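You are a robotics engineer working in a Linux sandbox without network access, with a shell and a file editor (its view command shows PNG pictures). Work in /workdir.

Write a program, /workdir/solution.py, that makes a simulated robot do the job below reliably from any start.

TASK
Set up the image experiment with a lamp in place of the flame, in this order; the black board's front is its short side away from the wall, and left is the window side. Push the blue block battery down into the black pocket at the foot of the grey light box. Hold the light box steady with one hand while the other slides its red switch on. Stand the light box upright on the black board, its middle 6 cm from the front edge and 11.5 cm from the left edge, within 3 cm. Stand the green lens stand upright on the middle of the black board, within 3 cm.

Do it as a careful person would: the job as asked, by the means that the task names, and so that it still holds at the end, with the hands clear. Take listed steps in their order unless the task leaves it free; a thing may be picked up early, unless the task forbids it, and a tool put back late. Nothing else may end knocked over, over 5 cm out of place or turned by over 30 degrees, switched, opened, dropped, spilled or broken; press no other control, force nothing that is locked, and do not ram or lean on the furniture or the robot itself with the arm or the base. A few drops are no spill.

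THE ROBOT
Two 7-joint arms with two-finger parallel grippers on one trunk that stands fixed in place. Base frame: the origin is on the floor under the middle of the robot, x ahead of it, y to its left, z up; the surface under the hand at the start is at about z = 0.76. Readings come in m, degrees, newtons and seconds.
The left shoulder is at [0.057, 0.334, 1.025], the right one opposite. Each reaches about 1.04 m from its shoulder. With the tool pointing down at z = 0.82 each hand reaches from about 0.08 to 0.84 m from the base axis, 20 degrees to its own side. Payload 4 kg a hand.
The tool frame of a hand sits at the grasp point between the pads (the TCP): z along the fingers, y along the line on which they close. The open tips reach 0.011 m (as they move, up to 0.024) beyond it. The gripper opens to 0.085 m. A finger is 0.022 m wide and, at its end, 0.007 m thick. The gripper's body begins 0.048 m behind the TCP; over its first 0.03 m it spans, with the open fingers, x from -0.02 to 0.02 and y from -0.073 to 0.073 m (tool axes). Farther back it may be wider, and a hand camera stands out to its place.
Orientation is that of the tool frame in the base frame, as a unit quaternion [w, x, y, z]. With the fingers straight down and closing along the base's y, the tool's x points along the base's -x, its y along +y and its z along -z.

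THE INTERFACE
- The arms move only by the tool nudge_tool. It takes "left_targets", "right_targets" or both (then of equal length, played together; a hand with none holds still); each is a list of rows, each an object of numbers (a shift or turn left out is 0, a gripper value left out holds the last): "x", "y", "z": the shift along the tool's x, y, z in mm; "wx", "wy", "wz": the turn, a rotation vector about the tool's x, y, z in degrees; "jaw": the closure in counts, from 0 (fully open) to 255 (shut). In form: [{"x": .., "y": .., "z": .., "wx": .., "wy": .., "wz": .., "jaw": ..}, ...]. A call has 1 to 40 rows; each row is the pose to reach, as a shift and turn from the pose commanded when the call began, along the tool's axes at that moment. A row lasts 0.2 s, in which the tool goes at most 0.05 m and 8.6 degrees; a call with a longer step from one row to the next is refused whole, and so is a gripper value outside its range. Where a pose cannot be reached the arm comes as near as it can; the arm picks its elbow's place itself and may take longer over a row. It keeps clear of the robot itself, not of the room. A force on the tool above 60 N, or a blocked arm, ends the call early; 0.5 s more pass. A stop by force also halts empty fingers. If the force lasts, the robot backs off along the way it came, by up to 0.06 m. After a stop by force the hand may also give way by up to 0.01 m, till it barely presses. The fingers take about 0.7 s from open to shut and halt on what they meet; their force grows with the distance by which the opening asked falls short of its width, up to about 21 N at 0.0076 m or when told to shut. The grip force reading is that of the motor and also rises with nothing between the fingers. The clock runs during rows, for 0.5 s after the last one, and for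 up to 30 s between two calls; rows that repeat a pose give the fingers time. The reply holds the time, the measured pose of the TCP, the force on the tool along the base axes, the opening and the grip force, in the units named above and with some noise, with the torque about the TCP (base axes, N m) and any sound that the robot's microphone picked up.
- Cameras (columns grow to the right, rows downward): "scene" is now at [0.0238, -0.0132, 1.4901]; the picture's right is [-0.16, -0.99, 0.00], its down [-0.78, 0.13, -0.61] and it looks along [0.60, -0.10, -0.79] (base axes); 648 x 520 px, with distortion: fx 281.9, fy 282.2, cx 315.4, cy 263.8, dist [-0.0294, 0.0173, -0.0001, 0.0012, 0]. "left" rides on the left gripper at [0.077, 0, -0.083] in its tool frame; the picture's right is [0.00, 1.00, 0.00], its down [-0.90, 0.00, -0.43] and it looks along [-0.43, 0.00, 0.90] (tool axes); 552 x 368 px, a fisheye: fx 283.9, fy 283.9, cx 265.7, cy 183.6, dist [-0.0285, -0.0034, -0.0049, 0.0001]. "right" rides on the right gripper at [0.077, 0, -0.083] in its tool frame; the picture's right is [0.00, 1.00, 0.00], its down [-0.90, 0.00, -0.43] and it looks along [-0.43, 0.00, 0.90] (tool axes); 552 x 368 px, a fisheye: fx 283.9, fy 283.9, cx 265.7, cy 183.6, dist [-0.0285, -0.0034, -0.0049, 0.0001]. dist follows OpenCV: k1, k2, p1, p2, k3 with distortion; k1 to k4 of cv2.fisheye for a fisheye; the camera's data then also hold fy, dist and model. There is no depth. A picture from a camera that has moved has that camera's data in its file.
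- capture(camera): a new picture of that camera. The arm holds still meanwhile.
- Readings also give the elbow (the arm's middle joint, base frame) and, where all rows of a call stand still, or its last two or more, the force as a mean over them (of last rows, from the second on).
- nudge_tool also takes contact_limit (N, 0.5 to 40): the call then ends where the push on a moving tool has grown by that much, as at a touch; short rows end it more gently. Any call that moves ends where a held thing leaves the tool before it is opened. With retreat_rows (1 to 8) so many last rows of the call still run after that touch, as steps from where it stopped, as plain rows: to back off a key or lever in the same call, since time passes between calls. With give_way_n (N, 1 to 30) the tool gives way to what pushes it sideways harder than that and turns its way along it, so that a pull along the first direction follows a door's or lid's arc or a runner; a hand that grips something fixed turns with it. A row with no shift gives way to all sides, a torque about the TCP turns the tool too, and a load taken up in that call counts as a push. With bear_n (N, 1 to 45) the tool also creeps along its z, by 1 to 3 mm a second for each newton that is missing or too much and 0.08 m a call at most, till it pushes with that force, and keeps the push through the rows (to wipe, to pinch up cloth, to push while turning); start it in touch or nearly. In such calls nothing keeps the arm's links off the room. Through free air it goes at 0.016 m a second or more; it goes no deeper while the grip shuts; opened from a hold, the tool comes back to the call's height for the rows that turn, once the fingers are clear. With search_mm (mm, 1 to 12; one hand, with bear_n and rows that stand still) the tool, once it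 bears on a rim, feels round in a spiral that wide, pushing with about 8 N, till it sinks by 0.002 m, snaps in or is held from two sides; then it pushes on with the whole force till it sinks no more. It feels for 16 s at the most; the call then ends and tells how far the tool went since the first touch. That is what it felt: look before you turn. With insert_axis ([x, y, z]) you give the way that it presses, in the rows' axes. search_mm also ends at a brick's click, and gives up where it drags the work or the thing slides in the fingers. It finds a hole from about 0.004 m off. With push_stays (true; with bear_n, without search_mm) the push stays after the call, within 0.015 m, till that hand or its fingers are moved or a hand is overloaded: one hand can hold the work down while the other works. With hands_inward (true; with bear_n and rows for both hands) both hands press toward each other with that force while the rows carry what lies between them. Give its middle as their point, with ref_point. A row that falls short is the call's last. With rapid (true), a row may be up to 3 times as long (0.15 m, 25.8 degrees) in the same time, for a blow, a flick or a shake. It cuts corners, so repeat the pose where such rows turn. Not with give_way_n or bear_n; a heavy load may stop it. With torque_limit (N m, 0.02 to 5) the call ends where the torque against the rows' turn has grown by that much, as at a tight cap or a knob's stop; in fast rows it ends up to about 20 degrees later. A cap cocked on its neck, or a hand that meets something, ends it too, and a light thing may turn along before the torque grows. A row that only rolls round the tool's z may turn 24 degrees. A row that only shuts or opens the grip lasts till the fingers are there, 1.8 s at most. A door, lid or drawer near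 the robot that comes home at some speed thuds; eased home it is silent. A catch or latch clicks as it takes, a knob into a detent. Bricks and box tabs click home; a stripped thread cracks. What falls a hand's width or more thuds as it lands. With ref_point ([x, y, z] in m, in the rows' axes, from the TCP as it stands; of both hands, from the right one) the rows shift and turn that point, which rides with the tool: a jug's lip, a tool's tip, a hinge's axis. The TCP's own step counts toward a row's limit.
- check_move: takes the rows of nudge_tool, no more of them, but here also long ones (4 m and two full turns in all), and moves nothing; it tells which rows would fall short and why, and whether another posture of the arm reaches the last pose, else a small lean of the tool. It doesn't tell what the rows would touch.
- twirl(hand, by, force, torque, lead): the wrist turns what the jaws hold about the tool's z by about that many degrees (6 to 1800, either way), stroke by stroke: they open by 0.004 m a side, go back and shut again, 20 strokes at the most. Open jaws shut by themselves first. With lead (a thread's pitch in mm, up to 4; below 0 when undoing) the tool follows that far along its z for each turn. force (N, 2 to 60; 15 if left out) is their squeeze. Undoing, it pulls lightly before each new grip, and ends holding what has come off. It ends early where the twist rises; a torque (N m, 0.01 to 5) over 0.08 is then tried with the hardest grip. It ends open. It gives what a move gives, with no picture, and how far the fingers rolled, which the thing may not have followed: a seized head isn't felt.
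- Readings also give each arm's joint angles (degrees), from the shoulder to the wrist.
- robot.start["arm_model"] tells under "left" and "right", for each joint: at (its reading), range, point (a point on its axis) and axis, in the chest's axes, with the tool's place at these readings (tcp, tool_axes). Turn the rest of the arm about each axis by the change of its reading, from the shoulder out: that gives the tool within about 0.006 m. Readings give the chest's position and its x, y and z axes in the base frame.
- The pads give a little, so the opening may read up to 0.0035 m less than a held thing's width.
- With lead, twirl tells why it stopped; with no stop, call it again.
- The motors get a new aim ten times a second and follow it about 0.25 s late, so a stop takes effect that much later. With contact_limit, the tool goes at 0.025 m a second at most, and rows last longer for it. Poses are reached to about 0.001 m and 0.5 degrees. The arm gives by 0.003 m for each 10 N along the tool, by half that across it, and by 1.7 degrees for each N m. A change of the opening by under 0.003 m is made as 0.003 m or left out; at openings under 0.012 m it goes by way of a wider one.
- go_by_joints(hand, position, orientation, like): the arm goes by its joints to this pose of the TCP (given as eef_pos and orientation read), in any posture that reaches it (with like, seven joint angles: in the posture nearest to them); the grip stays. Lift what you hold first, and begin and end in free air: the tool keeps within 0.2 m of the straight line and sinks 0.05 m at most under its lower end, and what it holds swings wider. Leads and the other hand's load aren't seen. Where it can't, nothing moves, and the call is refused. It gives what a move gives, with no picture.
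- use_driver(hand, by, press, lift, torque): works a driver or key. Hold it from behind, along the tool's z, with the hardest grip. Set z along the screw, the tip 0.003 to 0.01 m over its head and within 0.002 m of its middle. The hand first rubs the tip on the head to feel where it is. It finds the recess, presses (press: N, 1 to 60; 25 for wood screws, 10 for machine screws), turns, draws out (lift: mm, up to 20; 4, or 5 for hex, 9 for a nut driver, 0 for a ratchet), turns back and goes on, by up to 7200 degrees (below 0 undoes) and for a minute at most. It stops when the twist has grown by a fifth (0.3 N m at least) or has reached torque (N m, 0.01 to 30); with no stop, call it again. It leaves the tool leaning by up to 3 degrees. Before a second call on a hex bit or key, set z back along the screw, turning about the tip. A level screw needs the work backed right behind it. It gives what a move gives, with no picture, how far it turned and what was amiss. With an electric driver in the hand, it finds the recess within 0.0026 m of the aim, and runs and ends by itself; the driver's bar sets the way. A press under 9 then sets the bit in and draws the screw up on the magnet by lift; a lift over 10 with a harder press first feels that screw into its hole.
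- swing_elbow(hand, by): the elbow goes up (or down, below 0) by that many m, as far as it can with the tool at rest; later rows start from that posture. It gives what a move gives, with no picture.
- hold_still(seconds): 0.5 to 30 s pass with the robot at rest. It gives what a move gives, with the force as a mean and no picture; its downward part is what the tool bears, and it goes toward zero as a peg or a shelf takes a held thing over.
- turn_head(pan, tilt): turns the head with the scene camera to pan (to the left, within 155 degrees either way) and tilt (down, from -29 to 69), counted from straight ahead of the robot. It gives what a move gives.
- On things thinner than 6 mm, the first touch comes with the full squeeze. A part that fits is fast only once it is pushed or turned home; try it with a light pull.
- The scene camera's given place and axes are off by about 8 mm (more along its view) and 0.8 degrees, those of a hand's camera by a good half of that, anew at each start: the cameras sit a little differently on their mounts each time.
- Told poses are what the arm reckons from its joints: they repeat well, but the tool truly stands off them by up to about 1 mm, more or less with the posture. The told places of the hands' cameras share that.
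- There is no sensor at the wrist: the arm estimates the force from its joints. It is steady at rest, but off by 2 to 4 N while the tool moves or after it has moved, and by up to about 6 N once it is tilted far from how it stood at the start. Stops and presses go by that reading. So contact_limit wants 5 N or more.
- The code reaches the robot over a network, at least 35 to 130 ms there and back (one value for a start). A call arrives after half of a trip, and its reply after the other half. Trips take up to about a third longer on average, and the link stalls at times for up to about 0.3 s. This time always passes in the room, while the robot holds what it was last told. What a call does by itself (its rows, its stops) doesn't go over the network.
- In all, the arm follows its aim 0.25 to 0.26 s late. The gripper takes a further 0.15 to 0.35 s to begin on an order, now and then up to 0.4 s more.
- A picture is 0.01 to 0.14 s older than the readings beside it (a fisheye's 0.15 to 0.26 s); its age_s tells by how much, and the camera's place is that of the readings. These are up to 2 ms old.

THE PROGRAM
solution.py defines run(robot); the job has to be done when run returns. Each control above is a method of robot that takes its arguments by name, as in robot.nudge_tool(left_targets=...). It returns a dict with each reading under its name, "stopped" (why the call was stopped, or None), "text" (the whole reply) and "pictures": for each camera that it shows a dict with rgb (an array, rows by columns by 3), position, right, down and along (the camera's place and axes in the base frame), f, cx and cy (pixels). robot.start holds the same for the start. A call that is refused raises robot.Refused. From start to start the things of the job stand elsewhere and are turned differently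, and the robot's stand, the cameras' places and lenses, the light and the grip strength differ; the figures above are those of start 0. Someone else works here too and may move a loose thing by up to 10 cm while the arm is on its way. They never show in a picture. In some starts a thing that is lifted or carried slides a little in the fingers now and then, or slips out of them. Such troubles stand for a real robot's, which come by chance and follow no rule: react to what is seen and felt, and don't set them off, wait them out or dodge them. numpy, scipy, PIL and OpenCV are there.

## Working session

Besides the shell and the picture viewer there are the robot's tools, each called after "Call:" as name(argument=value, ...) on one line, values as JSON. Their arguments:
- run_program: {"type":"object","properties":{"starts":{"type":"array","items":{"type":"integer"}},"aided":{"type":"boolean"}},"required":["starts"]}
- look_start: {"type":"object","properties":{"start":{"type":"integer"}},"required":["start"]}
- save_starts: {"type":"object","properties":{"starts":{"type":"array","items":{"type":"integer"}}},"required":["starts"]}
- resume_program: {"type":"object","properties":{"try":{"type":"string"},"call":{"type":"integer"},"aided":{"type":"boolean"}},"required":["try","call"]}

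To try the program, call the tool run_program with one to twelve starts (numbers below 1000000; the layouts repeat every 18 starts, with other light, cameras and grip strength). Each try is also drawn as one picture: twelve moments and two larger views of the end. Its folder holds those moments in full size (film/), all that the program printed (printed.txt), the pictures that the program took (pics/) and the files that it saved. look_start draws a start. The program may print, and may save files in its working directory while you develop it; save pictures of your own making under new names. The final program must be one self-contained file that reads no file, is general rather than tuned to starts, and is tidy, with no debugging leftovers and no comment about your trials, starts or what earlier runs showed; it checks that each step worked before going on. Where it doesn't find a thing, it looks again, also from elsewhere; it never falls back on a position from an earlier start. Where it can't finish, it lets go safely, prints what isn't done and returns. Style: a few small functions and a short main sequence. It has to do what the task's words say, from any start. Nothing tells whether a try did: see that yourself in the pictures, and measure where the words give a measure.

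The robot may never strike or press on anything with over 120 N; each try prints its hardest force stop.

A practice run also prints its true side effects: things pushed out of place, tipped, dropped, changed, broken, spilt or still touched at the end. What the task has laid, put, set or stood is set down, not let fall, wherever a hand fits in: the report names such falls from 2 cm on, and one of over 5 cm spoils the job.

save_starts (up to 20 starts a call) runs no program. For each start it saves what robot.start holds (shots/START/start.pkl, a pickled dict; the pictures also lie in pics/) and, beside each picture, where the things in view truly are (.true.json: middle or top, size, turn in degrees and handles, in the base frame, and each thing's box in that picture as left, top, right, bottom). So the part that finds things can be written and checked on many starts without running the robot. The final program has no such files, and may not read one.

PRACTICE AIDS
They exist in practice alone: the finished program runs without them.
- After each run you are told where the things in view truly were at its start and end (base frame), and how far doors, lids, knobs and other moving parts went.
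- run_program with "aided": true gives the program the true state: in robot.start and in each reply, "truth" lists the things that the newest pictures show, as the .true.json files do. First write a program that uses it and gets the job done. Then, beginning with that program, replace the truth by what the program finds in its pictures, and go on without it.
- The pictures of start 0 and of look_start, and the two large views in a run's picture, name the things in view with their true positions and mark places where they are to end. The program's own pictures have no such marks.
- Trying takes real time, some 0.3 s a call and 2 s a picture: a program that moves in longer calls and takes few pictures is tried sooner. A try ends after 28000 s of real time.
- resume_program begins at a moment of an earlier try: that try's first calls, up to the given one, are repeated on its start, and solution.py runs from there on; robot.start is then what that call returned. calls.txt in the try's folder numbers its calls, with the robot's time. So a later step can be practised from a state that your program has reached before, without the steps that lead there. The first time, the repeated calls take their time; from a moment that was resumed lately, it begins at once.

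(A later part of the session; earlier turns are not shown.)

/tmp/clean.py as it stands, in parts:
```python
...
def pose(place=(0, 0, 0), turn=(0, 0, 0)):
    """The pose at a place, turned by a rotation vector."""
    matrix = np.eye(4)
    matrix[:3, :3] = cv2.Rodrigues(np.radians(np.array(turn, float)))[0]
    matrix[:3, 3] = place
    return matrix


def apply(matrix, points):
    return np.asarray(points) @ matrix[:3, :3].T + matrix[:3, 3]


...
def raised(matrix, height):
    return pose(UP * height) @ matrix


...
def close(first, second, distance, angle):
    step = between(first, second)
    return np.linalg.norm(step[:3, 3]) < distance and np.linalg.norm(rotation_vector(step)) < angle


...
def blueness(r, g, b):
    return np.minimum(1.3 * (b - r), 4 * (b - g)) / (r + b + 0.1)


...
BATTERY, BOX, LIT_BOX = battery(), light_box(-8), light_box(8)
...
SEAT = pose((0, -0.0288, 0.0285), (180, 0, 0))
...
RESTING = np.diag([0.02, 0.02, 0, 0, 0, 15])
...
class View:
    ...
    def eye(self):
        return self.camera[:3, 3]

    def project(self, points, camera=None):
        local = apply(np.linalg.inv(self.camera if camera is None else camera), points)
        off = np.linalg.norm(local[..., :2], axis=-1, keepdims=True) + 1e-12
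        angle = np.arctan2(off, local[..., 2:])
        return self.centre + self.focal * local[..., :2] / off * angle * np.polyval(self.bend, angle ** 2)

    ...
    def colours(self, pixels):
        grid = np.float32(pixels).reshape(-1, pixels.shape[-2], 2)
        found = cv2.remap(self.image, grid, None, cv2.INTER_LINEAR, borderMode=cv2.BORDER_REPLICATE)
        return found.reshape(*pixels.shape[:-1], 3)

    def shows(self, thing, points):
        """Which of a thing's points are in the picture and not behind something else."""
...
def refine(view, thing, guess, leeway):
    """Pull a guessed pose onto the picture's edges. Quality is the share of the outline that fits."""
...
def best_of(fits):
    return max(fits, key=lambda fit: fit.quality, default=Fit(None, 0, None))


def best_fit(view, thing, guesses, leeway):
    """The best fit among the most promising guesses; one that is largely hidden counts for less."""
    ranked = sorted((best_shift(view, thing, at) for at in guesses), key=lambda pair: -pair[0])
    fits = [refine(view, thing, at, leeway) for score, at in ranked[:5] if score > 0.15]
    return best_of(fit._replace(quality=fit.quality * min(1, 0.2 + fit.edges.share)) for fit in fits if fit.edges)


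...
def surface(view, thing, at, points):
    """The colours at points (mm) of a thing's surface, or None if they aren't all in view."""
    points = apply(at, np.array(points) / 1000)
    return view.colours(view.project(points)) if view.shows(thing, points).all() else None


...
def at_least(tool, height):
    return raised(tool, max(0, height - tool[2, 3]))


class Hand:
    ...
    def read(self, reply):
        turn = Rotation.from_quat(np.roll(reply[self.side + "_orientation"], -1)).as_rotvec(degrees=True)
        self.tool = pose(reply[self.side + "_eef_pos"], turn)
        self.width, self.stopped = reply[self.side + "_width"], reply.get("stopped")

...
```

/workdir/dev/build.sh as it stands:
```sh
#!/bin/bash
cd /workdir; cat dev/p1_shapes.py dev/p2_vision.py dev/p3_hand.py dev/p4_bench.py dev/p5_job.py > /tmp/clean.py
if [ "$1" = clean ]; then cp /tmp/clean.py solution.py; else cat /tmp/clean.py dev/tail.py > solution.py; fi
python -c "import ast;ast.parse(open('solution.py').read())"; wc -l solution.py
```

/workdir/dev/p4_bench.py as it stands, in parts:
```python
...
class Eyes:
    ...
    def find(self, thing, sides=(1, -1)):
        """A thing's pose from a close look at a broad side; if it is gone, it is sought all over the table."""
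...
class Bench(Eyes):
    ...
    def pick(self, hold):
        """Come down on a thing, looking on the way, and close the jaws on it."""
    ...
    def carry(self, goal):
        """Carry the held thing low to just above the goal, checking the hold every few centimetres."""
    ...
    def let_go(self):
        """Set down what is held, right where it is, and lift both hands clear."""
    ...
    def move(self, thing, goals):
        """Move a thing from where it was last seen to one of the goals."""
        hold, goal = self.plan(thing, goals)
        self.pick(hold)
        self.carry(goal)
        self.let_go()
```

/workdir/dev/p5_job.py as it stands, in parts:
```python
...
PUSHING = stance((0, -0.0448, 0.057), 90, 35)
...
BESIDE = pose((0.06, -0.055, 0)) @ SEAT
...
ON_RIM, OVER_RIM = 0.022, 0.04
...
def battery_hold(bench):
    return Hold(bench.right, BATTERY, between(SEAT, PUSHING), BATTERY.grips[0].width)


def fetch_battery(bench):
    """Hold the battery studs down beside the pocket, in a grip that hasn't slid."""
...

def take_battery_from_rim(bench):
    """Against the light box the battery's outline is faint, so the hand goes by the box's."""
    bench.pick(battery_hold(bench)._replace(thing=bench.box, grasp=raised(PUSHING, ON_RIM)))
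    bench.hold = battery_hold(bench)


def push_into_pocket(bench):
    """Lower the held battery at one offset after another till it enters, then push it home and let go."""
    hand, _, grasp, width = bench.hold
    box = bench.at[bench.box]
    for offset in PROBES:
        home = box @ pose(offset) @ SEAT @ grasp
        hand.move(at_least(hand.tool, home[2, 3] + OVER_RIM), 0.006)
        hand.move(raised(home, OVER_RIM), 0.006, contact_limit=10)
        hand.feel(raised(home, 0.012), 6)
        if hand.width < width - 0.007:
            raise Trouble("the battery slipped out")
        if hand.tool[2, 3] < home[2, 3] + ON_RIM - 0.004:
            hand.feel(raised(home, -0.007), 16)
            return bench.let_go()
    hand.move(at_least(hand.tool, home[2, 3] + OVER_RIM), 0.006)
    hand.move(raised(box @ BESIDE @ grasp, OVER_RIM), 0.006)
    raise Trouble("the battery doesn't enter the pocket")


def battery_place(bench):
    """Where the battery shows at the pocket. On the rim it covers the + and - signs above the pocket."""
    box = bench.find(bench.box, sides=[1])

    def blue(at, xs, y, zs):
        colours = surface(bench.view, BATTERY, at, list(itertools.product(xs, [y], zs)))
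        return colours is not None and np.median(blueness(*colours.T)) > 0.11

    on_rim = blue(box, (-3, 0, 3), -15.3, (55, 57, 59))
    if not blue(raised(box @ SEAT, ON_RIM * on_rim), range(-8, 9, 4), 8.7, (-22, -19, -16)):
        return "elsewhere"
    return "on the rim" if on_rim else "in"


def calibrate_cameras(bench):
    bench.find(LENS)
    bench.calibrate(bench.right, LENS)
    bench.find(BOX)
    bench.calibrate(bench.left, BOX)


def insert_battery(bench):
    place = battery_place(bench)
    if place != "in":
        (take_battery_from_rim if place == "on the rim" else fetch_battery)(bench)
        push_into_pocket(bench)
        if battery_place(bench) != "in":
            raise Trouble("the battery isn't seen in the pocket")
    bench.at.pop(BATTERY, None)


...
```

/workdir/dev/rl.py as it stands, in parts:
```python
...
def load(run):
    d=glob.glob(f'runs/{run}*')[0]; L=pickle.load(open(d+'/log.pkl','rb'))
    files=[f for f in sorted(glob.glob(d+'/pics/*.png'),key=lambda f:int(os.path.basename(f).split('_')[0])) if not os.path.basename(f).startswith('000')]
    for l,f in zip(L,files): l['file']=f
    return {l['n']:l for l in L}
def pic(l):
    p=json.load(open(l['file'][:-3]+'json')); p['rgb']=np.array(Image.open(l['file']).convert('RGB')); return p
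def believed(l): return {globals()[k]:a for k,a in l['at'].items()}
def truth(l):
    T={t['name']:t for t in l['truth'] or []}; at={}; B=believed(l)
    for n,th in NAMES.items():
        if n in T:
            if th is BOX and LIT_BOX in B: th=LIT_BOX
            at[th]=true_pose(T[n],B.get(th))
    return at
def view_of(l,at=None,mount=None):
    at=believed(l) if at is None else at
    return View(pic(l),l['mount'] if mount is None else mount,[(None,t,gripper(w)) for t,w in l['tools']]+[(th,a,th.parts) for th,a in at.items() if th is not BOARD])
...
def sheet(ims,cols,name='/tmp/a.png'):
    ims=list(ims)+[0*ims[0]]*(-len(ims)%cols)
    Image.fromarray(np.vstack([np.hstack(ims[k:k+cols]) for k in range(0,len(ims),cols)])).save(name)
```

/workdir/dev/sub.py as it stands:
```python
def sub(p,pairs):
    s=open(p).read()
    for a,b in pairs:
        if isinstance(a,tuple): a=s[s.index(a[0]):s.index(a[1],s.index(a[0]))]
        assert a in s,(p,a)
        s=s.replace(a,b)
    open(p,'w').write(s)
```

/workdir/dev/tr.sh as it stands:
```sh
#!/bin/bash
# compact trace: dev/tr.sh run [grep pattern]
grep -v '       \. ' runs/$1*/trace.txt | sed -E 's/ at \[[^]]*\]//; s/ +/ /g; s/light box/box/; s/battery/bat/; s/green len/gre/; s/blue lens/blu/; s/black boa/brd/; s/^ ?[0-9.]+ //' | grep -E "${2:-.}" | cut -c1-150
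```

```bash
cd /workdir; cat dev/probe.py; awk '/CHECK fetch_battery/{n++} n==1' runs/015_start8/trace.txt | grep "nu r" | sed -E 's/\[[ 0-9-]+\] ?(stopped)?.*$/ \1/; s/ +/ /g' | head -22; cat > /tmp/t4.py <<'EOF'
exec(open('dev/rl.py').read())
L=load('015_start8'); ims=[]
for n in (15,16,17,57,58):
    l=L[n]; v=view_of(l); T=truth(l)
    print(n,[(t['name'],t.get('centre',t.get('top')),t.get('yaw'),t.get('tilt')) for t in l['truth'] if 'batt' in t['name'] or t['name']=='light box'])
    c=v.project(apply(T[BATTERY],(0,0,0))); h=60 if n not in (15,58) else 40
    M=np.array([[1,0,h-c[0]],[0,1,h-c[1]]])*(170/h)
    ims.append(cv2.warpAffine(pic(l)['rgb'],M,(340,340),flags=cv2.INTER_CUBIC)[::-1,::-1])
sheet(ims,5)
EOF
python /tmp/t4.py
```

```text
exec(open('dev/rl.py').read())
import re
for run in sys.argv[1:]:
    L=load(run); lines=open(glob.glob(f'runs/{run}*')[0]+'/trace.txt').read().split('\n')
    for k,ln in enumerate(lines):
        if 'CHECK feel_into' not in ln and 'TROUBLE in feel_into' not in ln: continue
        j=max(i for i in range(k) if ' hold ' in lines[i]); n=int(re.search(r'pic (\d+)',lines[j]).group(1))
        l=L[n]; tool=l['tools'][1][0]; B=believed(l); T=truth(l); box=T[BOX]
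        t=[t for t in l['truth'] if t['name']=='block battery'][0]
        bel=np.array(re.search(r'at \[([^]]*)\]',lines[j]).group(1).split(),float)
        nom=tool@np.linalg.inv(between(SEAT,PUSHING))
        zs=[float(re.search(r'nu r \[([^]]*)\]',lines[i]).group(1).split()[2]) for i in range(j+1,k) if 'stopped in' in lines[i]]
        print(run[1:],'pic',n,'box err',((B[BOX]-box)[:3,3]*1000).round(1),'%.1f'%rotation_vector(between(box,B[BOX]))[2],'bat',re.search(r'q[0-9.]+',lines[j]).group(0),'err',re.search(r'ERR.*',lines[j]).group(0)[4:],'nom-true',((nom[:3,3]-t['centre'])*1000).round(),'tilt',t['tilt'],ln[-5:],'\n      z',np.round(np.array(zs)-800).astype(int))
1409.0 #282 . nu r [319.4 72.7 858.2] h-1 p35 w26.5 [1.7, -1.3, -1.1] 
1412.9 #283 . nu r [375.7 133.2 857.8] h-1 p35 w26.5 [-0.5, -1.5, -1.4] 
1415.5 #284 . nu r [375.3 133.4 845.5] h-1 p35 w26.5 [2.1, 0.1, -0.8] stopped
1416.7 #285 . nu r [375.5 132.7 857.7] h-1 p35 w26.5 [1.2, -0.7, -3.0] 
1417.5 #286 . nu r [373.7 132.5 858.2] h-1 p35 w26.5 [2.2, -0.9, -0.7] 
1420.2 #287 . nu r [374.3 133.8 845.8] h-1 p35 w26.5 [0.3, -2.6, -0.6] stopped
1421.2 #288 . nu r [373.8 133. 857.4] h-1 p35 w26.5 [-0.2, -0.5, -1.8] 
1422.0 #289 . nu r [377.8 133.7 858.1] h-1 p35 w26.5 [-1.5, -1.5, -1.9] 
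1424.5 #290 . nu r [377. 133.3 845.6] h-1 p35 w26.5 [-0.7, -2.2, 0.0] stopped
1425.7 #291 . nu r [377.4 132.9 857.7] h-1 p35 w26.5 [-1.3, -1.7, -2.0] 
1426.5 #292 . nu r [375.2 135.3 857.5] h-1 p35 w26.5 [-0.6, -2.6, -1.4] 
1429.1 #293 . nu r [376. 134.9 845.5] h-1 p35 w26.5 [-1.0, -3.2, 0.1] stopped
1430.3 #294 . nu r [375.9 134.9 857.7] h-1 p35 w26.5 [-2.1, 0.0, -3.7] 
1431.2 #295 . nu r [376. 130.6 857.7] h-1 p35 w26.5 [-1.0, -0.1, -2.9] 
1434.6 #296 . nu r [375.4 130.7 829.9] h-1 p35 w26.5 [0.4, -1.8, 0.0] 
1437.4 #297 . nu r [376. 132. 821.2] h-1 p35 w26.5 [-0.2, -2.1, -0.4] stopped
1438.8 #298 . nu r [374.9 132. 820.7] h-1 p35 w26.5 [0.1, -2.7, 2.8] stopped
1440.2 #299 . nu r [374.9 132. 820.7] h-1 p35 w51.5 [0.1, -2.7, 2.2] 
1442.0 #300 . nu r [375.9 132.1 989.9] h-1 p35 w51.5 [0.7, -1.4, -1.9] 
1483.7 #322 . nu r [425.2 140.5 952.4] h-2 p-0 w51.5 [-1.4, -0.4, 1.4] 
1484.9 #323 . nu r [424.1 140.3 952.8] h-2 p-0 w29.7 [-1.7, -1.0, 0.6] 
1487.1 #326 . nu r [425.4 138.1 933.4] h-1 p0 w29.7 [-0.9, -0.9, 1.0] 
15 [('block battery', [0.39, 0.133, 0.81], -92.0, 168), ('light box battery well', [0.39, 0.131, 0.764], -92.0, None), ('light box', [0.405, 0.131, 0.818], -92.0, 0)]
16 [('block battery', [0.39, 0.133, 0.81], -92.0, 168), ('light box battery well', [0.39, 0.131, 0.764], -92.0, None), ('light box', [0.405, 0.131, 0.818], -92.0, 0)]
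17 [('block battery', [0.39, 0.133, 0.81], -92.0, 168), ('light box battery well', [0.39, 0.131, 0.764], -92.0, None), ('light box', [0.405, 0.131, 0.818], -92.0, 0)]
57 [('block battery', [0.338, 0.072, 0.827], -91.0, 176), ('light box battery well', [0.393, 0.131, 0.764], -91.0, None), ('light box', [0.408, 0.131, 0.818], -91.0, 0)]
58 [('block battery', [0.391, 0.132, 0.789], -92.0, 180), ('light box battery well', [0.393, 0.131, 0.764], -92.0, None), ('light box', [0.408, 0.131, 0.818], -92.0, 0)]
```

View /tmp/a.png

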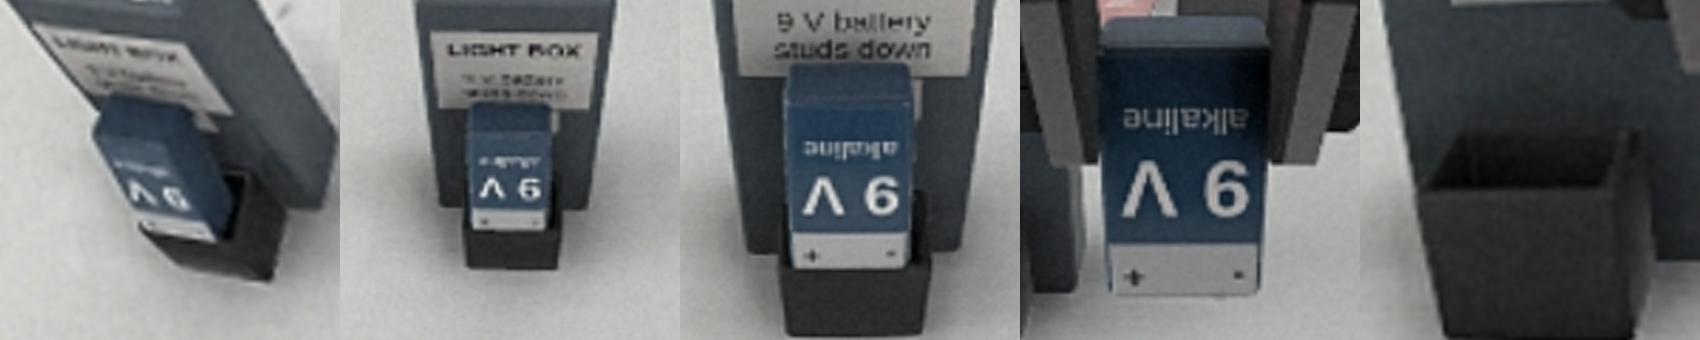

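```bash
cd /workdir; cat > /tmp/t5.py <<'EOF'
exec(open('dev/rl.py').read())
import re
from multiprocessing import Pool
cv2.setNumThreads(1)
def one(d):
    run=os.path.basename(d); L=load(run); out=[]; lines=[x for x in open(d+'/trace.txt') if '    . ' not in x]
    for k,x in enumerate(lines):
        m=re.search(r'(track|spot) pic (\d+) q\S+ (battery|light box) at',x)
        if not m: continue
        l=L[int(m.group(2))]; B=believed(l); T=truth(l); th=BATTERY if m.group(3)=='battery' else BOX
        if th not in B or th not in T or 'file' not in l: continue
        v=view_of(l); last=B[th]
        if th is BATTERY and m.group(1)=='track':
            f=best_of([refine(v,th,last,RESTING),best_fit(v,th,[last],RESTING)])
            out.append(('bat',run,l['n'],np.linalg.norm(v.eye-last[:3,3]),f.quality,1000*np.linalg.norm((f.pose-T[th])[:3,3]),1000*np.linalg.norm((last-T[th])[:3,3])))
        if th is BOX and l['side']=='right' and close(T[BOX],pose((0.42,0.13,0.76),(0,0,-90)),0.05,12):
            w=[t for t in l['truth'] if t['name'].endswith('well')]
            kind='beside' if l['hold'] and l['hold'][0]=='battery' and m.group(1)=='track' else 'front' if m.group(1)=='spot' and abs(v.eye[1]-last[1,3])<0.03 and v.eye[0]<0.33 and 0.2<np.linalg.norm(v.eye-last[:3,3])<0.4 else None
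            if w and kind:
                f=best_of([refine(v,th,last,RESTING),best_fit(v,th,[last],RESTING)])
                out.append((kind,run,l['n'],*(1000*((f.pose@SEAT)[:2,3]-w[0]['top'][:2]))))
    return out
with Pool(2) as P: R=[r for o in P.map(one,sorted(glob.glob('runs/01[2-9]*')),1) for r in o]
b=[r for r in R if r[0]=='bat']; print(len(b),'battery tracks, err pct',np.percentile([r[5] for r in b if r[6]<15],[50,90,99,100]).round(1))
for r in b:
    if r[5]>3 and r[6]<15: print('%s %s %d d%.2f q%.2f err %.1f prior %.1f'%r)
for kind in ('beside','front'):
    for run in sorted({r[1] for r in R}):
        e=np.array([r[3:] for r in R if r[0]==kind and r[1]==run])
        if len(e): print(kind,run,len(e),e.mean(0).round(1),e.std(0).round(1))
EOF
python /tmp/t5.py
```

```text
184 battery tracks, err pct [1.1 2.3 3.2 3.5]
bat 014_start11 145 d0.19 q0.93 err 3.3 prior 2.6
bat 014_start11 157 d0.19 q0.82 err 3.2 prior 2.4
bat 014_start11 218 d0.19 q0.91 err 3.5 prior 0.8
bat 014_start11 235 d0.19 q0.94 err 3.0 prior 0.8
bat 014_start11 260 d0.20 q0.88 err 3.0 prior 1.4
beside 012_start0 1 [-2.2  1.7] [0. 0.]
beside 012_start1 1 [ 0.4 -0.3] [0. 0.]
beside 013_start2 1 [ 1.8 -0.3] [0. 0.]
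beside 013_start3 2 [-0.4  1.8] [0.2 0.1]
beside 013_start4 2 [-1.5  0.1] [0.2 0.1]
beside 013_start5 1 [-1.9  1.4] [0. 0.]
beside 014_start10 2 [-1.1  1.1] [0.5 0.4]
beside 014_start11 8 [-2.   0.9] [0.4 0.3]
beside 014_start6 1 [-0.8  1.8] [0. 0.]
beside 014_start7 2 [ 0.7 -0.8] [0.4 0. ]
beside 014_start8 4 [-0.6  1.6] [0.4 0.2]
beside 014_start9 1 [0.4 1.8] [0. 0.]
beside 015_start8 1 [0.6 1.9] [0. 0.]
front 012_start0 4 [-1.9  0.5] [0.3 0.5]
front 012_start1 2 [ 0.1 -0.7] [0.1 0.1]
front 013_start2 6 [ 0.6 -0.8] [0.4 0.3]
front 013_start3 6 [-0.8  0.4] [0.3 0.2]
front 013_start4 6 [-2.7 -0.2] [0.2 0.3]
front 013_start5 6 [-1.4  1.2] [0.3 0.1]
front 014_start10 6 [-1.8  0.3] [0.4 0.2]
front 014_start11 23 [-2.5  0.1] [0.3 0.3]
front 014_start6 4 [-1.3  0.7] [0.2 0.3]
front 014_start7 7 [-0.  -1.8] [0.3 0.1]
front 014_start8 10 [-0.9  0.3] [0.3 0.3]
front 014_start9 4 [-0.5  1.2] [0.2 0.1]
front 015_start8 1 [-0.8  0.3] [0. 0.]
```

```bash
cd /workdir; cat > /tmp/e.py <<'EOF'
exec(open('dev/sub.py').read())
sub('dev/p5_job.py',[
(('def take_battery_from_rim','def push_into_pocket'),'''def put_battery_back(bench):
    """Lift the held battery off the pocket and set it down beside it."""
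    hand, beside = bench.right, bench.at[bench.box] @ BESIDE
    above = raised(beside @ bench.hold.grasp, OVER_RIM)
    hand.move(at_least(hand.tool, above[2, 3]), 0.006)
    hand.move(above, 0.006)
    bench.carry(beside)
    bench.let_go()


def clear_rim(bench):
    """Take the battery off the pocket's rim; its outline is faint there, so the hand goes by the box's."""
    bench.pick(battery_hold(bench)._replace(thing=bench.box, grasp=raised(PUSHING, ON_RIM)))
    bench.hold = battery_hold(bench)
    put_battery_back(bench)


'''),
('''    hand.move(at_least(hand.tool, home[2, 3] + OVER_RIM), 0.006)
    hand.move(raised(box @ BESIDE @ grasp, OVER_RIM), 0.006)
    raise''','''    put_battery_back(bench)
    raise'''),
('''    if place != "in":
        (take_battery_from_rim if place == "on the rim" else fetch_battery)(bench)
''','''    if place == "on the rim":
        clear_rim(bench)
    if place != "in":
        fetch_battery(bench)
'''),
])
EOF
python /tmp/e.py && dev/build.sh
```

```text
1233 solution.py
```

Call:
resume_program(try="014_start8", call=599, aided=true)

```text
start 8: the program ran to its end; ended at 1721 s after 406 calls; force stops 0; side effects: none; picture: runs/016_start8/film.png
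truly, at the start (base frame, m): block battery middle [0.461, -0.014, 0.784], turned 148.0 degrees; light box battery well top [0.563, 0.162, 0.764], turned 24.0 degrees; light box middle [0.557, 0.176, 0.818], turned 24.0 degrees; light box switch middle [0.543, 0.188, 0.882], slid to 0.0 (shut 0.0, open 0.016); base board middle [0.813, -0.044, 0.768], turned -92.0 degrees; medium-focus convex lens stand middle [0.576, -0.24, 0.82], turned 95.0 degrees
truly, at the end (base frame, m): block battery middle [0.634, -0.042, 0.804], turned -92.0 degrees; light box battery well top [0.635, -0.043, 0.78], turned -91.0 degrees; light box middle [0.65, -0.043, 0.833], turned -91.0 degrees; light box switch middle [0.666, -0.052, 0.897], slid to 0.016 (shut 0.0, open 0.016); base board middle [0.813, -0.044, 0.768], turned -92.0 degrees; medium-focus convex lens stand middle [0.814, -0.042, 0.835], turned 88.0 degrees; lighter trigger middle [0.538, 0.566, 0.77], slid to -0.0 (shut 0.0, open 0.008); gas lighter middle [0.543, 0.551, 0.77], turned -90.0 degrees; candle middle [0.68, 0.39, 0.804], turned -70.0 degrees
truly, parts that move: light box switch slides from 0 (shut) to 16 (open) mm: 0 at the start, 0 to 16 on the way, 16 at the end; lighter trigger slides from 0 (shut) to 8 (open) mm: -0 at the start, -0 to -0 on the way, -0 at the end; lens slit turns from 55 (shut) to 0 (open) degrees: 55 at the start, 55 to 55 on the way, 55 at the end
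The battery is in and the switch is on, but the lamp isn't seen to glow.
Taking it up again: the battery isn't as it was last seen.
```

Call:
run_program(starts=[12,13,14,15,16,17], aided=true)

```text
start 12: the program ran to its end; ended at 899 s after 456 calls; force stops 0; side effects: none; picture: runs/017_start12/film.png
truly, at the start (base frame, m): block battery middle [0.484, 0.083, 0.784], turned 74.0 degrees; light box battery well top [0.61, 0.089, 0.764], turned 34.0 degrees; light box middle [0.601, 0.101, 0.818], turned 34.0 degrees; light box switch middle [0.585, 0.11, 0.882], slid to 0.0 (shut 0.0, open 0.016); base board middle [0.863, -0.094, 0.768], turned -92.0 degrees; medium-focus convex lens stand middle [0.6, -0.3, 0.82], turned -90.0 degrees
truly, at the end (base frame, m): block battery middle [0.685, -0.095, 0.804], turned -92.0 degrees; light box battery well top [0.685, -0.095, 0.78], turned -92.0 degrees; light box middle [0.7, -0.095, 0.833], turned -92.0 degrees; light box switch middle [0.716, -0.104, 0.897], slid to 0.016 (shut 0.0, open 0.016); base board middle [0.863, -0.094, 0.768], turned -92.0 degrees; medium-focus convex lens stand middle [0.864, -0.094, 0.835], turned -91.0 degrees; lighter trigger middle [0.588, 0.516, 0.77], slid to -0.0 (shut 0.0, open 0.008); gas lighter middle [0.593, 0.501, 0.77], turned -90.0 degrees
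truly, parts that move: light box switch slides from 0 (shut) to 16 (open) mm: 0 at the start, 0 to 16 on the way, 16 at the end; lighter trigger slides from 0 (shut) to 8 (open) mm: -0 at the start, -0 to -0 on the way, -0 at the end; lens slit turns from 55 (shut) to 0 (open) degrees: 55 at the start, 55 to 55 on the way, 55 at the end
Taking it up again: the battery isn't as it was last seen.
Taking it up again: the battery isn't as it was last seen.

start 13: the program ran to its end; ended at 764 s after 400 calls; force stops 0; side effects: none; picture: runs/017_start13/film.png
truly, at the start (base frame, m): block battery middle [0.481, 0.009, 0.784], turned -116.0 degrees; light box battery well top [0.616, 0.231, 0.764], turned -139.0 degrees; light box middle [0.626, 0.22, 0.818], turned -139.0 degrees; light box switch middle [0.642, 0.213, 0.882], slid to 0.0 (shut 0.0, open 0.016); base board middle [0.863, -0.044, 0.768], turned -92.0 degrees; medium-focus convex lens stand middle [0.671, -0.227, 0.82], turned 83.0 degrees
truly, at the end (base frame, m): block battery middle [0.684, -0.044, 0.804], turned -91.0 degrees; light box battery well top [0.685, -0.043, 0.78], turned -91.0 degrees; light box middle [0.7, -0.044, 0.833], turned -91.0 degrees; light box switch middle [0.717, -0.052, 0.897], slid to 0.016 (shut 0.0, open 0.016); base board middle [0.863, -0.044, 0.768], turned -92.0 degrees; medium-focus convex lens stand middle [0.859, -0.043, 0.835], turned 89.0 degrees; lighter trigger middle [0.588, 0.566, 0.77], slid to -0.0 (shut 0.0, open 0.008); gas lighter middle [0.593, 0.551, 0.77], turned -90.0 degrees
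truly, parts that move: light box switch slides from 0 (shut) to 16 (open) mm: 0 at the start, 0 to 16 on the way, 16 at the end; lighter trigger slides from 0 (shut) to 8 (open) mm: -0 at the start, -0 to -0 on the way, -0 at the end; lens slit turns from 55 (shut) to 0 (open) degrees: 55 at the start, 55 to 55 on the way, 55 at the end

start 14: the program ran to its end; ended at 657 s after 342 calls; force stops 0; side effects: none; picture: runs/017_start14/film.png
truly, at the start (base frame, m): block battery middle [0.347, 0.006, 0.784], turned -47.0 degrees; light box battery well top [0.567, 0.123, 0.764], turned -163.0 degrees; light box middle [0.572, 0.109, 0.818], turned -163.0 degrees; light box switch middle [0.584, 0.095, 0.882], slid to 0.0 (shut 0.0, open 0.016); base board middle [0.772, -0.103, 0.768], turned -89.0 degrees; medium-focus convex lens stand middle [0.545, -0.276, 0.82], turned -133.0 degrees
truly, at the end (base frame, m): block battery middle [0.592, -0.111, 0.804], turned -88.0 degrees; light box battery well top [0.593, -0.111, 0.78], turned -88.0 degrees; light box middle [0.608, -0.111, 0.833], turned -88.0 degrees; light box switch middle [0.624, -0.118, 0.897], slid to 0.016 (shut 0.0, open 0.016); base board middle [0.772, -0.103, 0.768], turned -89.0 degrees; medium-focus convex lens stand middle [0.772, -0.101, 0.835], turned -89.0 degrees; lighter trigger middle [0.538, 0.516, 0.77], slid to -0.0 (shut 0.0, open 0.008); gas lighter middle [0.543, 0.501, 0.77], turned -90.0 degrees; candle snuffer middle [0.629, 0.514, 0.774], turned -86.0 degrees; candle middle [0.68, 0.34, 0.804], turned -70.0 degrees
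truly, parts that move: light box switch slides from 0 (shut) to 16 (open) mm: 0 at the start, 0 to 16 on the way, 16 at the end; lighter trigger slides from 0 (shut) to 8 (open) mm: -0 at the start, -0 to -0 on the way, -0 at the end; lens slit turns from 55 (shut) to 0 (open) degrees: 55 at the start, 55 to 55 on the way, 55 at the end

start 15: the program ran to its end; ended at 717 s after 371 calls; force stops 0; side effects: none; picture: runs/017_start15/film.png
truly, at the start (base frame, m): block battery middle [0.371, 0.078, 0.784], turned -34.0 degrees; light box battery well top [0.551, 0.232, 0.764], turned -166.0 degrees; light box middle [0.555, 0.218, 0.818], turned -166.0 degrees; light box switch middle [0.566, 0.204, 0.882], slid to 0.0 (shut 0.0, open 0.016); base board middle [0.805, -0.022, 0.768], turned 97.0 degrees; medium-focus convex lens stand middle [0.6, -0.2, 0.82], turned -90.0 degrees
truly, at the end (base frame, m): block battery middle [0.63, -0.051, 0.804], turned -83.0 degrees; light box battery well top [0.63, -0.05, 0.78], turned -82.0 degrees; light box middle [0.644, -0.048, 0.833], turned -82.0 degrees; light box switch middle [0.662, -0.054, 0.897], slid to 0.016 (shut 0.0, open 0.016); base board middle [0.805, -0.022, 0.768], turned 97.0 degrees; medium-focus convex lens stand middle [0.806, -0.02, 0.835], turned -82.0 degrees; lighter trigger middle [0.588, 0.616, 0.77], slid to -0.0 (shut 0.0, open 0.008)
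truly, parts that move: light box switch slides from 0 (shut) to 16 (open) mm: 0 at the start, 0 to 16 on the way, 16 at the end; lighter trigger slides from 0 (shut) to 8 (open) mm: -0 at the start, -0 to -0 on the way, -0 at the end; lens slit turns from 55 (shut) to 0 (open) degrees: 55 at the start, 55 to 55 on the way, 55 at the end

start 16: the program ran to its end; ended at 798 s after 374 calls; force stops 0; side effects: none; picture: runs/017_start16/film.png
truly, at the start (base frame, m): block battery middle [0.267, 0.044, 0.784], turned 93.0 degrees; light box battery well top [0.493, 0.07, 0.764], turned 59.0 degrees; light box middle [0.48, 0.078, 0.818], turned 59.0 degrees; light box switch middle [0.462, 0.079, 0.882], slid to 0.0 (shut 0.0, open 0.016); base board middle [0.763, -0.044, 0.768], turned -92.0 degrees; medium-focus convex lens stand middle [0.491, -0.259, 0.82], turned 164.0 degrees; concave lens stand middle [0.67, -0.25, 0.82], turned -90.0 degrees
truly, at the end (base frame, m): block battery middle [0.585, -0.045, 0.804], turned -92.0 degrees; light box battery well top [0.584, -0.045, 0.78], turned -91.0 degrees; light box middle [0.599, -0.046, 0.833], turned -91.0 degrees; light box switch middle [0.615, -0.054, 0.897], slid to 0.016 (shut 0.0, open 0.016); base board middle [0.763, -0.044, 0.768], turned -92.0 degrees; medium-focus convex lens stand middle [0.764, -0.044, 0.835], turned 89.0 degrees; lighter trigger middle [0.488, 0.566, 0.77], slid to -0.0 (shut 0.0, open 0.008); gas lighter middle [0.493, 0.552, 0.77], turned -90.0 degrees; candle middle [0.63, 0.39, 0.804], turned -70.0 degrees; candle snuffer middle [0.579, 0.564, 0.774], turned -86.0 degrees
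truly, parts that move: light box switch slides from 0 (shut) to 16 (open) mm: 0 at the start, 0 to 16 on the way, 16 at the end; lighter trigger slides from 0 (shut) to 8 (open) mm: -0 at the start, -0 to -0 on the way, -0 at the end; lens slit turns from 55 (shut) to 0 (open) degrees: 55 at the start, 55 to 55 on the way, 55 at the end
Taking it up again: the battery isn't as it was last seen.

start 17: the program ran to its end; ended at 726 s after 366 calls; force stops 0; side effects: none; picture: runs/017_start17/film.png
truly, at the start (base frame, m): block battery middle [0.28, 0.102, 0.784], turned -1.0 degrees; light box battery well top [0.47, 0.171, 0.764], turned -71.0 degrees; light box middle [0.485, 0.176, 0.818], turned -71.0 degrees; light box switch middle [0.497, 0.189, 0.882], slid to 0.0 (shut 0.0, open 0.016); base board middle [0.763, -0.044, 0.768], turned -92.0 degrees; medium-focus convex lens stand middle [0.533, -0.25, 0.82], turned 0.0 degrees; concave lens stand middle [0.67, -0.25, 0.82], turned -90.0 degrees
truly, at the end (base frame, m): block battery middle [0.586, -0.044, 0.804], turned -91.0 degrees; light box battery well top [0.585, -0.045, 0.78], turned -91.0 degrees; light box middle [0.6, -0.045, 0.833], turned -91.0 degrees; light box switch middle [0.616, -0.054, 0.897], slid to 0.016 (shut 0.0, open 0.016); base board middle [0.763, -0.044, 0.768], turned -92.0 degrees; medium-focus convex lens stand middle [0.764, -0.045, 0.835], turned 89.0 degrees; lighter trigger middle [0.488, 0.566, 0.77], slid to -0.0 (shut 0.0, open 0.008); gas lighter middle [0.493, 0.551, 0.77], turned -90.0 degrees; candle middle [0.63, 0.39, 0.804], turned -70.0 degrees; candle snuffer middle [0.579, 0.564, 0.774], turned -86.0 degrees
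truly, parts that move: light box switch slides from 0 (shut) to 16 (open) mm: 0 at the start, 0 to 16 on the way, 16 at the end; lighter trigger slides from 0 (shut) to 8 (open) mm: -0 at the start, -0 to -0 on the way, -0 at the end; lens slit turns from 55 (shut) to 0 (open) degrees: 55 at the start, 55 to 55 on the way, 55 at the end
Taking it up again: the battery has slid in the fingers.
```

```bash
cd /workdir; dev/tr.sh 016_start8 "TROUBLE|CHECK|STEP|PLAN|plus|bat yaw" | head -80; grep -h "CHECK arrow" runs/017*/trace.txt
```

```text
#48 ==== STEP calibrate_cameras True failures 0 real 72 s cpu 11
#55 CHECK bat_place in
#55 ==== STEP insert_bat True failures 0 real 93 s cpu 19
#61 CHECK switch_is_on False
#89 CHECK switch_is_on True
#94 CHECK arrow_glows False
#94 ==== STEP switch_on True failures 0 real 165 s cpu 32
#104 PLAN box right w60 [ 419 131 854 -181 -10] [ 662 -45 869 -182 -10]
#142 ==== STEP place_box True failures 0 real 224 s cpu 40
#151 PLAN gres stand right w58 [ 575 -240 845 -175 -40] [ 812 -43 860 -181 -40]
#189 ==== STEP place_lens True failures 0 real 278 s cpu 47
#195 CHECK bat_place on the rim
#210 hold [ 3 0 33] pic 53 q0.80 bat yaw -91 tilt 180 ERR [-2 0 1] y0 t12
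#213 hold [ 3 0 33] pic 54 q0.80 bat yaw -91 tilt 180 ERR [-1 0 0] y0 t13
#221 spot pic 55 q0.71 bat yaw -91 tilt 90 ERR [-4 0 -9] y1 t-29
#225 spot pic 56 q0.78 bat yaw -90 tilt 117 ERR [-1 1 -3] y2 t-2
#225 PLAN bat right w26 [ 565 -99 789 -180 -30] [ 352 -30 789 -180 -3]
#230 plus 0.11
#230 track pic 57 q0.64 bat yaw -92 tilt 117 ERR [-1 0 -3] y-0 t-2
#234 TROUBLE in track the bat isn't as it was last seen q0.00
#241 CHECK bat_place elsewhere
#245 plus 0.15
#245 spot pic 61 q0.95 bat yaw -116 tilt 90 ERR [-2 0 0] y0 t0
#249 plus 0.11
#249 spot pic 62 q0.90 bat yaw -116 tilt 90 ERR [-1 0 0] y0 t0
#249 PLAN bat right w26 [521 -23 787 -26 0] [352 -30 787 0 0]
#254 plus 0.15
#254 track pic 63 q0.91 bat yaw -116 tilt 90 ERR [-1 0 0] y0 t0
#258 plus 0.17
#258 track pic 64 q0.81 bat yaw -116 tilt 90 ERR [0 0 0] y0 t0
#262 hold [-6 0 19] pic 65 q0.81 bat yaw -116 tilt 90 ERR [0 0 0] y0 t0
#265 hold [-6 0 19] pic 66 q0.82 bat yaw -115 tilt 90 ERR [1 0 1] y1 t0
#268 hold [-6 0 19] pic 67 q0.81 bat yaw -103 tilt 90 ERR [0 0 0] y0 t0
#271 hold [-6 0 19] pic 68 q0.82 bat yaw -90 tilt 90 ERR [ 0 -1 0] y0 t-0
#279 plus 0.12
#279 spot pic 69 q0.92 bat yaw -90 tilt 90 ERR [-1 0 0] y0 t0
#282 PLAN box right w60 [ 664 -44 869 -181 -10] [ 420 130 854 -180 -10]
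#322 plus 0.18
#322 track pic 80 q0.81 bat yaw -89 tilt 90 ERR [0 0 0] y1 t0
#326 plus 0.21
#326 track pic 81 q0.87 bat yaw -90 tilt 90 ERR [0 0 0] y-0 t0
#330 hold [ 3 0 33] pic 82 q0.99 bat yaw -89 tilt 90 ERR [ 0 -1 0] y-0 t0
#333 hold [ 3 0 33] pic 83 q0.99 bat yaw -89 tilt 162 ERR [1 0 0] y1 t-0
#336 hold [ 3 0 33] pic 84 q0.99 bat yaw -90 tilt 180 ERR [0 0 0] y-0 t-0
#342 hold [ 3 0 33] pic 86 q0.99 bat yaw -90 tilt 180 ERR [0 0 0] y-0 t1
#342 CHECK fetch_bat None
#348 CHECK push_into_pocket None
#351 CHECK bat_place in
#357 PLAN box right w60 [ 418 131 854 -181 -10] [ 662 -45 869 -181 -10]
#405 ==== STEP check_all True failures 1 real 542 s cpu 95
643.2 #327 CHECK arrow_glows True
516.3 #271 CHECK arrow_glows True
440.5 #231 CHECK arrow_glows True
474.3 #254 CHECK arrow_glows True
514.7 #260 CHECK arrow_glows True
453.2 #255 CHECK arrow_glows True
```

```bash
cd /workdir; dev/tr.sh 016_start8 | sed -n '1,24p'; cat > /tmp/t4.py <<'EOF'
exec(open('dev/rl.py').read())
ims=[]
for run,n in (('016_start8',14),('016_start8',15),('015_start8',15)):
    l=load(run)[n]; v=view_of(l); T=truth(l); box=refine(v,BOX,T[BOX],RESTING).pose
    print(run,n,(apply(np.linalg.inv(box),v.eye)*1000).round())
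    c=v.project(apply(T[BATTERY],(0,0,0))); h=50; z=200/h
    M=np.array([[1,0,h-c[0]],[0,1,h-c[1]]])*z
    im=cv2.warpAffine(pic(l)['rgb'],M,(400,400),flags=cv2.INTER_CUBIC)
    for at,pts,col in ((box,itertools.product((-3,0,3),[-15.3],(55,57,59)),(255,0,0)),(box@SEAT,itertools.product(range(-8,9,4),[8.7],(-22,-19,-16)),(0,255,0))):
        P=np.array(list(pts))/1000
        px=v.project(apply(at,P)); print(v.shows(BATTERY,apply(at,P)).all(),blueness(*v.colours(px).T).round(2))
        for p in px: cv2.circle(im,tuple((M[:,:2]@p+M[:,2]).round().astype(int).tolist()),1,col,-1)
    ims.append(im[::-1,::-1])
sheet(ims,3)
EOF
python /tmp/t4.py
```

```text
#3 spot pic 1 q0.90 brd yaw -1 tilt 0 ERR [ 1 2 -1] y1 t0
#3 spot pic 1 q0.77 box yaw -91 tilt 0 ERR [-3 3 0] y1 t0
#3 spot pic 1 q0.88 gre yaw 95 tilt 0 ERR [-1 0 0] y0 t0
#3 spot pic 1 q0.83 blu yaw -90 tilt 0
#6 spot pic 2 q0.80 gre yaw 95 tilt 0 ERR [ 1 -1 0] y0 t0
#25 calib [ 0.9 -0.5 2.8] [-0.25 -0.29 -0.1 ] pic 7 q0.91 gre yaw 95 tilt 0 ERR [0 0 0] y0 t0
#28 spot pic 8 q0.81 box yaw -91 tilt 0 ERR [0 0 0] y1 t0
#48 calib [-0.7 0.4 -2.7] [0.85 0.12 0.03] pic 13 q0.79 box yaw -92 tilt 0 ERR [0 1 0] y0 t0
#48 ==== STEP calibrate_cameras True failures 0 real 72 s cpu 11
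#52 spot pic 14 q0.94 brd yaw -2 tilt 0 ERR [ 3 0 -1] y0 t0
#52 spot pic 14 q0.79 box yaw -91 tilt 0 ERR [-1 1 0] y1 t0
#52 spot pic 14 q0.88 gre yaw 96 tilt 0 ERR [ 1 -2 0] y1 t0
#52 spot pic 14 q0.86 blu yaw -90 tilt 0
#55 spot pic 15 q0.80 box yaw -92 tilt 0 ERR [0 0 0] y0 t0
#55 CHECK bat_place in
#55 ==== STEP insert_bat True failures 0 real 93 s cpu 19
#58 spot pic 16 q0.93 brd yaw -2 tilt 0 ERR [ 3 0 -1] y0 t0
#58 spot pic 16 q0.79 box yaw -91 tilt 0 ERR [-1 1 0] y1 t0
#58 spot pic 16 q0.89 gre yaw 95 tilt 0 ERR [ 2 -2 0] y0 t0
#58 spot pic 16 q0.87 blu yaw -90 tilt 0
#61 spot pic 17 q0.80 box yaw -91 tilt 0 ERR [-1 0 0] y1 t0
#61 CHECK switch_is_on False
#67 track pic 18 q0.67 box yaw -91 tilt 0 ERR [1 3 0] y1 t0
#71 track pic 19 q0.73 box yaw -91 tilt 0 ERR [1 2 0] y1 t0
016_start8 14 [-170.  -38.  269.]
False [0.14 0.15 0.13 0.16 0.12 0.1  0.15 0.14 0.13]
True [0.06 0.08 0.09 0.05 0.05 0.06 0.06 0.06 0.05 0.05 0.06 0.06 0.03 0.04
 0.05]
016_start8 15 [ 174. -150.  342.]
True [0.3  0.28 0.27 0.3  0.3  0.28 0.29 0.29 0.29]
True [0.07 0.11 0.14 0.11 0.13 0.15 0.15 0.14 0.13 0.07 0.08 0.09 0.08 0.12
 0.18]
015_start8 15 [ 174. -150.  343.]
True [0.29 0.3  0.29 0.3  0.29 0.3  0.28 0.3  0.31]
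True [0.07 0.1  0.13 0.1  0.11 0.14 0.14 0.13 0.13 0.07 0.08 0.1  0.09 0.13
 0.2 ]
```

View /tmp/a.png

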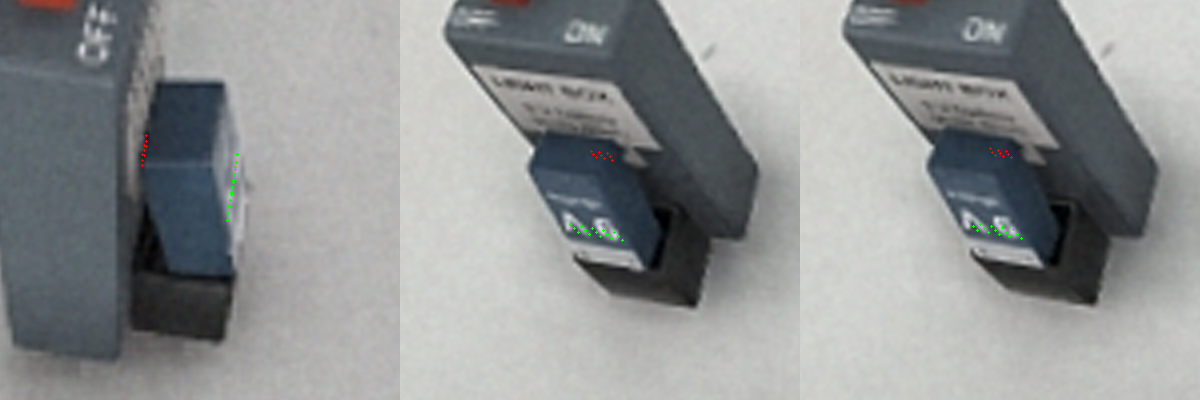

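```bash
cd /workdir; cat > /tmp/e.py <<'EOF'
exec(open('dev/sub.py').read())
sub('dev/p5_job.py',[
(('def battery_place','def calibrate_cameras'),'''def battery_place(bench):
    """Where the battery shows at the pocket. On the rim it covers the + and - signs above the pocket."""
    box = bench.find(bench.box, sides=[1])

    def blue(at, xs, y, zs):
        colours = surface(bench.view, BATTERY, at, list(itertools.product(xs, [y], zs)))
        return None if colours is None else np.median(blueness(*colours.T)) > 0.11

    covered = blue(box, (-3, 0, 3), -17, (58, 60, 62))
    if covered is None or not blue(raised(box @ SEAT, ON_RIM * covered), range(-8, 9, 4), 8.7, (-22, -19, -16)):
        return "elsewhere"
    return "on the rim" if covered else "in"


'''),
('The battery is in and the switch is on, but','The switch is on, but'),
])
EOF
python /tmp/e.py && dev/build.sh; cat > /tmp/t3.py <<'EOF'
exec(open('dev/rl.py').read())
import collections
from multiprocessing import Pool
cv2.setNumThreads(1)
def one(d):
    run=os.path.basename(d); L=load(run); last=None; out=[]
    for x in open(d+'/trace.txt'):
        if ' pic ' in x: last=int(x.split('pic ')[1].split()[0])
        if 'CHECK battery_' in x:
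            l=L[last]; B=believed(l); box=LIT_BOX if LIT_BOX in B else BOX
            if not l['truth']: continue
            v=view_of(l); f=best_fit(v,box,[B[box]],RESTING); at=f.pose if f.pose is not None else B[box]
            T={t['name']:t for t in l['truth']}
            tb=apply(np.linalg.inv(at@SEAT),T['block battery']['centre'])*1000 if 'block battery' in T else np.full(3,99.)
            def blue(at, xs, y, zs):
                colours = surface(v, BATTERY, at, list(itertools.product(xs, [y], zs)))
                return np.nan if colours is None else np.median(blueness(*colours.T))
            a=blue(at, (-3, 0, 3), -17, (58,60,62)); b=blue(raised(at @ SEAT, ON_RIM * (a>0.11)), range(-8, 9, 4), 8.7, (-22, -19, -16))
            out.append(('IN' if np.abs(tb).max()<8 else 'RIM' if np.abs(tb).max()<25 else '-',a,b,run,last))
    return out
with Pool(2) as P: R=[r for o in P.map(one,sorted(glob.glob('runs/01[2-9]*')),1) for r in o]
for k in ('-','IN','RIM'):
    A=np.array([r[1:3] for r in R if r[0]==k]); print(k,len(A),'nan',np.isnan(A).sum(0),'min',np.nanmin(A,0).round(2),'max',np.nanmax(A,0).round(2))
print([r for r in R if r[0]=='-' and (r[1]>0.08 or r[2]>0.08)])
EOF
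python /tmp/t3.py
```

```text
1233 solution.py
- 54 nan [6 4] min [-0.03 -0.01] max [0.04 0.09]
IN 34 nan [2 0] min [-0.02  0.09] max [0.02 0.31]
RIM 6 nan [0 0] min [0.09 0.03] max [0.4  0.37]
[('-', np.float32(-0.018155087), np.float32(0.09173787), '016_start8', 60)]
```

```bash
cd /workdir; cat >> /tmp/t3.py <<'EOF'
bad=[r for r in R if (r[0]=='IN' and not (r[1]<0.05 and r[2]>0.17)) or (r[0]=='RIM' and not(r[1]>0.17 and r[2]>0.17)) or (r[0]=='-' and r[2]>0.06)]
ims=[]
for r in bad:
    l=load(r[3])[r[4]]; B=believed(l); th=LIT_BOX if LIT_BOX in B else BOX; v=view_of(l); box=best_fit(v,th,[B[th]],RESTING).pose
    print(r,(apply(np.linalg.inv(box),v.eye)*1000).round(),'prior off',((box-B[th])[:3,3]*1000).round(1))
    c=v.project(apply(box@SEAT,(0,0,-0.02))); h=45; z=140/h
    M=np.array([[1,0,h-c[0]],[0,1,h-c[1]]])*z
    im=cv2.warpAffine(pic(l)['rgb'],M,(280,280),flags=cv2.INTER_CUBIC)
    for at,pts,col in ((box,itertools.product((-3,0,3),[-17],(58,60,62)),(255,0,0)),(raised(box@SEAT,ON_RIM*(r[1]>0.11)),itertools.product(range(-8,9,4),[8.7],(-22,-19,-16)),(0,255,0))):
        for p in v.project(apply(at,np.array(list(pts))/1000)): cv2.circle(im,tuple((M[:,:2]@p+M[:,2]).round().astype(int).tolist()),1,col,-1)
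    ims.append(im[::-1,::-1])
sheet(ims,5)
EOF
python /tmp/t3.py
```

```text
- 54 nan [6 4] min [-0.03 -0.01] max [0.04 0.09]
IN 34 nan [2 0] min [-0.02  0.09] max [0.02 0.31]
RIM 6 nan [0 0] min [0.09 0.03] max [0.4  0.37]
[('-', np.float32(-0.018155087), np.float32(0.09173787), '016_start8', 60)]
('IN', np.float32(0.010801533), np.float32(0.16928032), '012_start1', 70) [  -5. -144.  306.] prior off [-0.2 -0.2  0. ]
('IN', nan, np.float32(0.20147051), '014_start6', 50) [  -3. -194.  286.] prior off [ 2.7 -0.7  0. ]
('IN', nan, np.float32(0.23198663), '014_start7', 70) [  -6. -183.  275.] prior off [ 2.9 -0.   0. ]
('RIM', np.float32(0.29424018), np.float32(0.1429133), '015_start8', 15) [ 174. -150.  343.] prior off [-0. -0.  0.]
('RIM', np.float32(0.08794687), np.float32(0.034607362), '015_start8', 58) [  50. -192.  120.] prior off [-18.8  -8.    0. ]
('RIM', np.float32(0.28863904), np.float32(0.14451931), '016_start8', 15) [ 174. -150.  342.] prior off [ 0. -0.  0.]
('-', np.float32(-0.018155087), np.float32(0.09173787), '016_start8', 60) [  -0. -403.  327.] prior off [-0. -0.  0.]
('IN', np.float32(-0.018124959), np.float32(0.09460432), '016_start8', 87) [  60. -208.  120.] prior off [0.1 0.1 0. ]
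```

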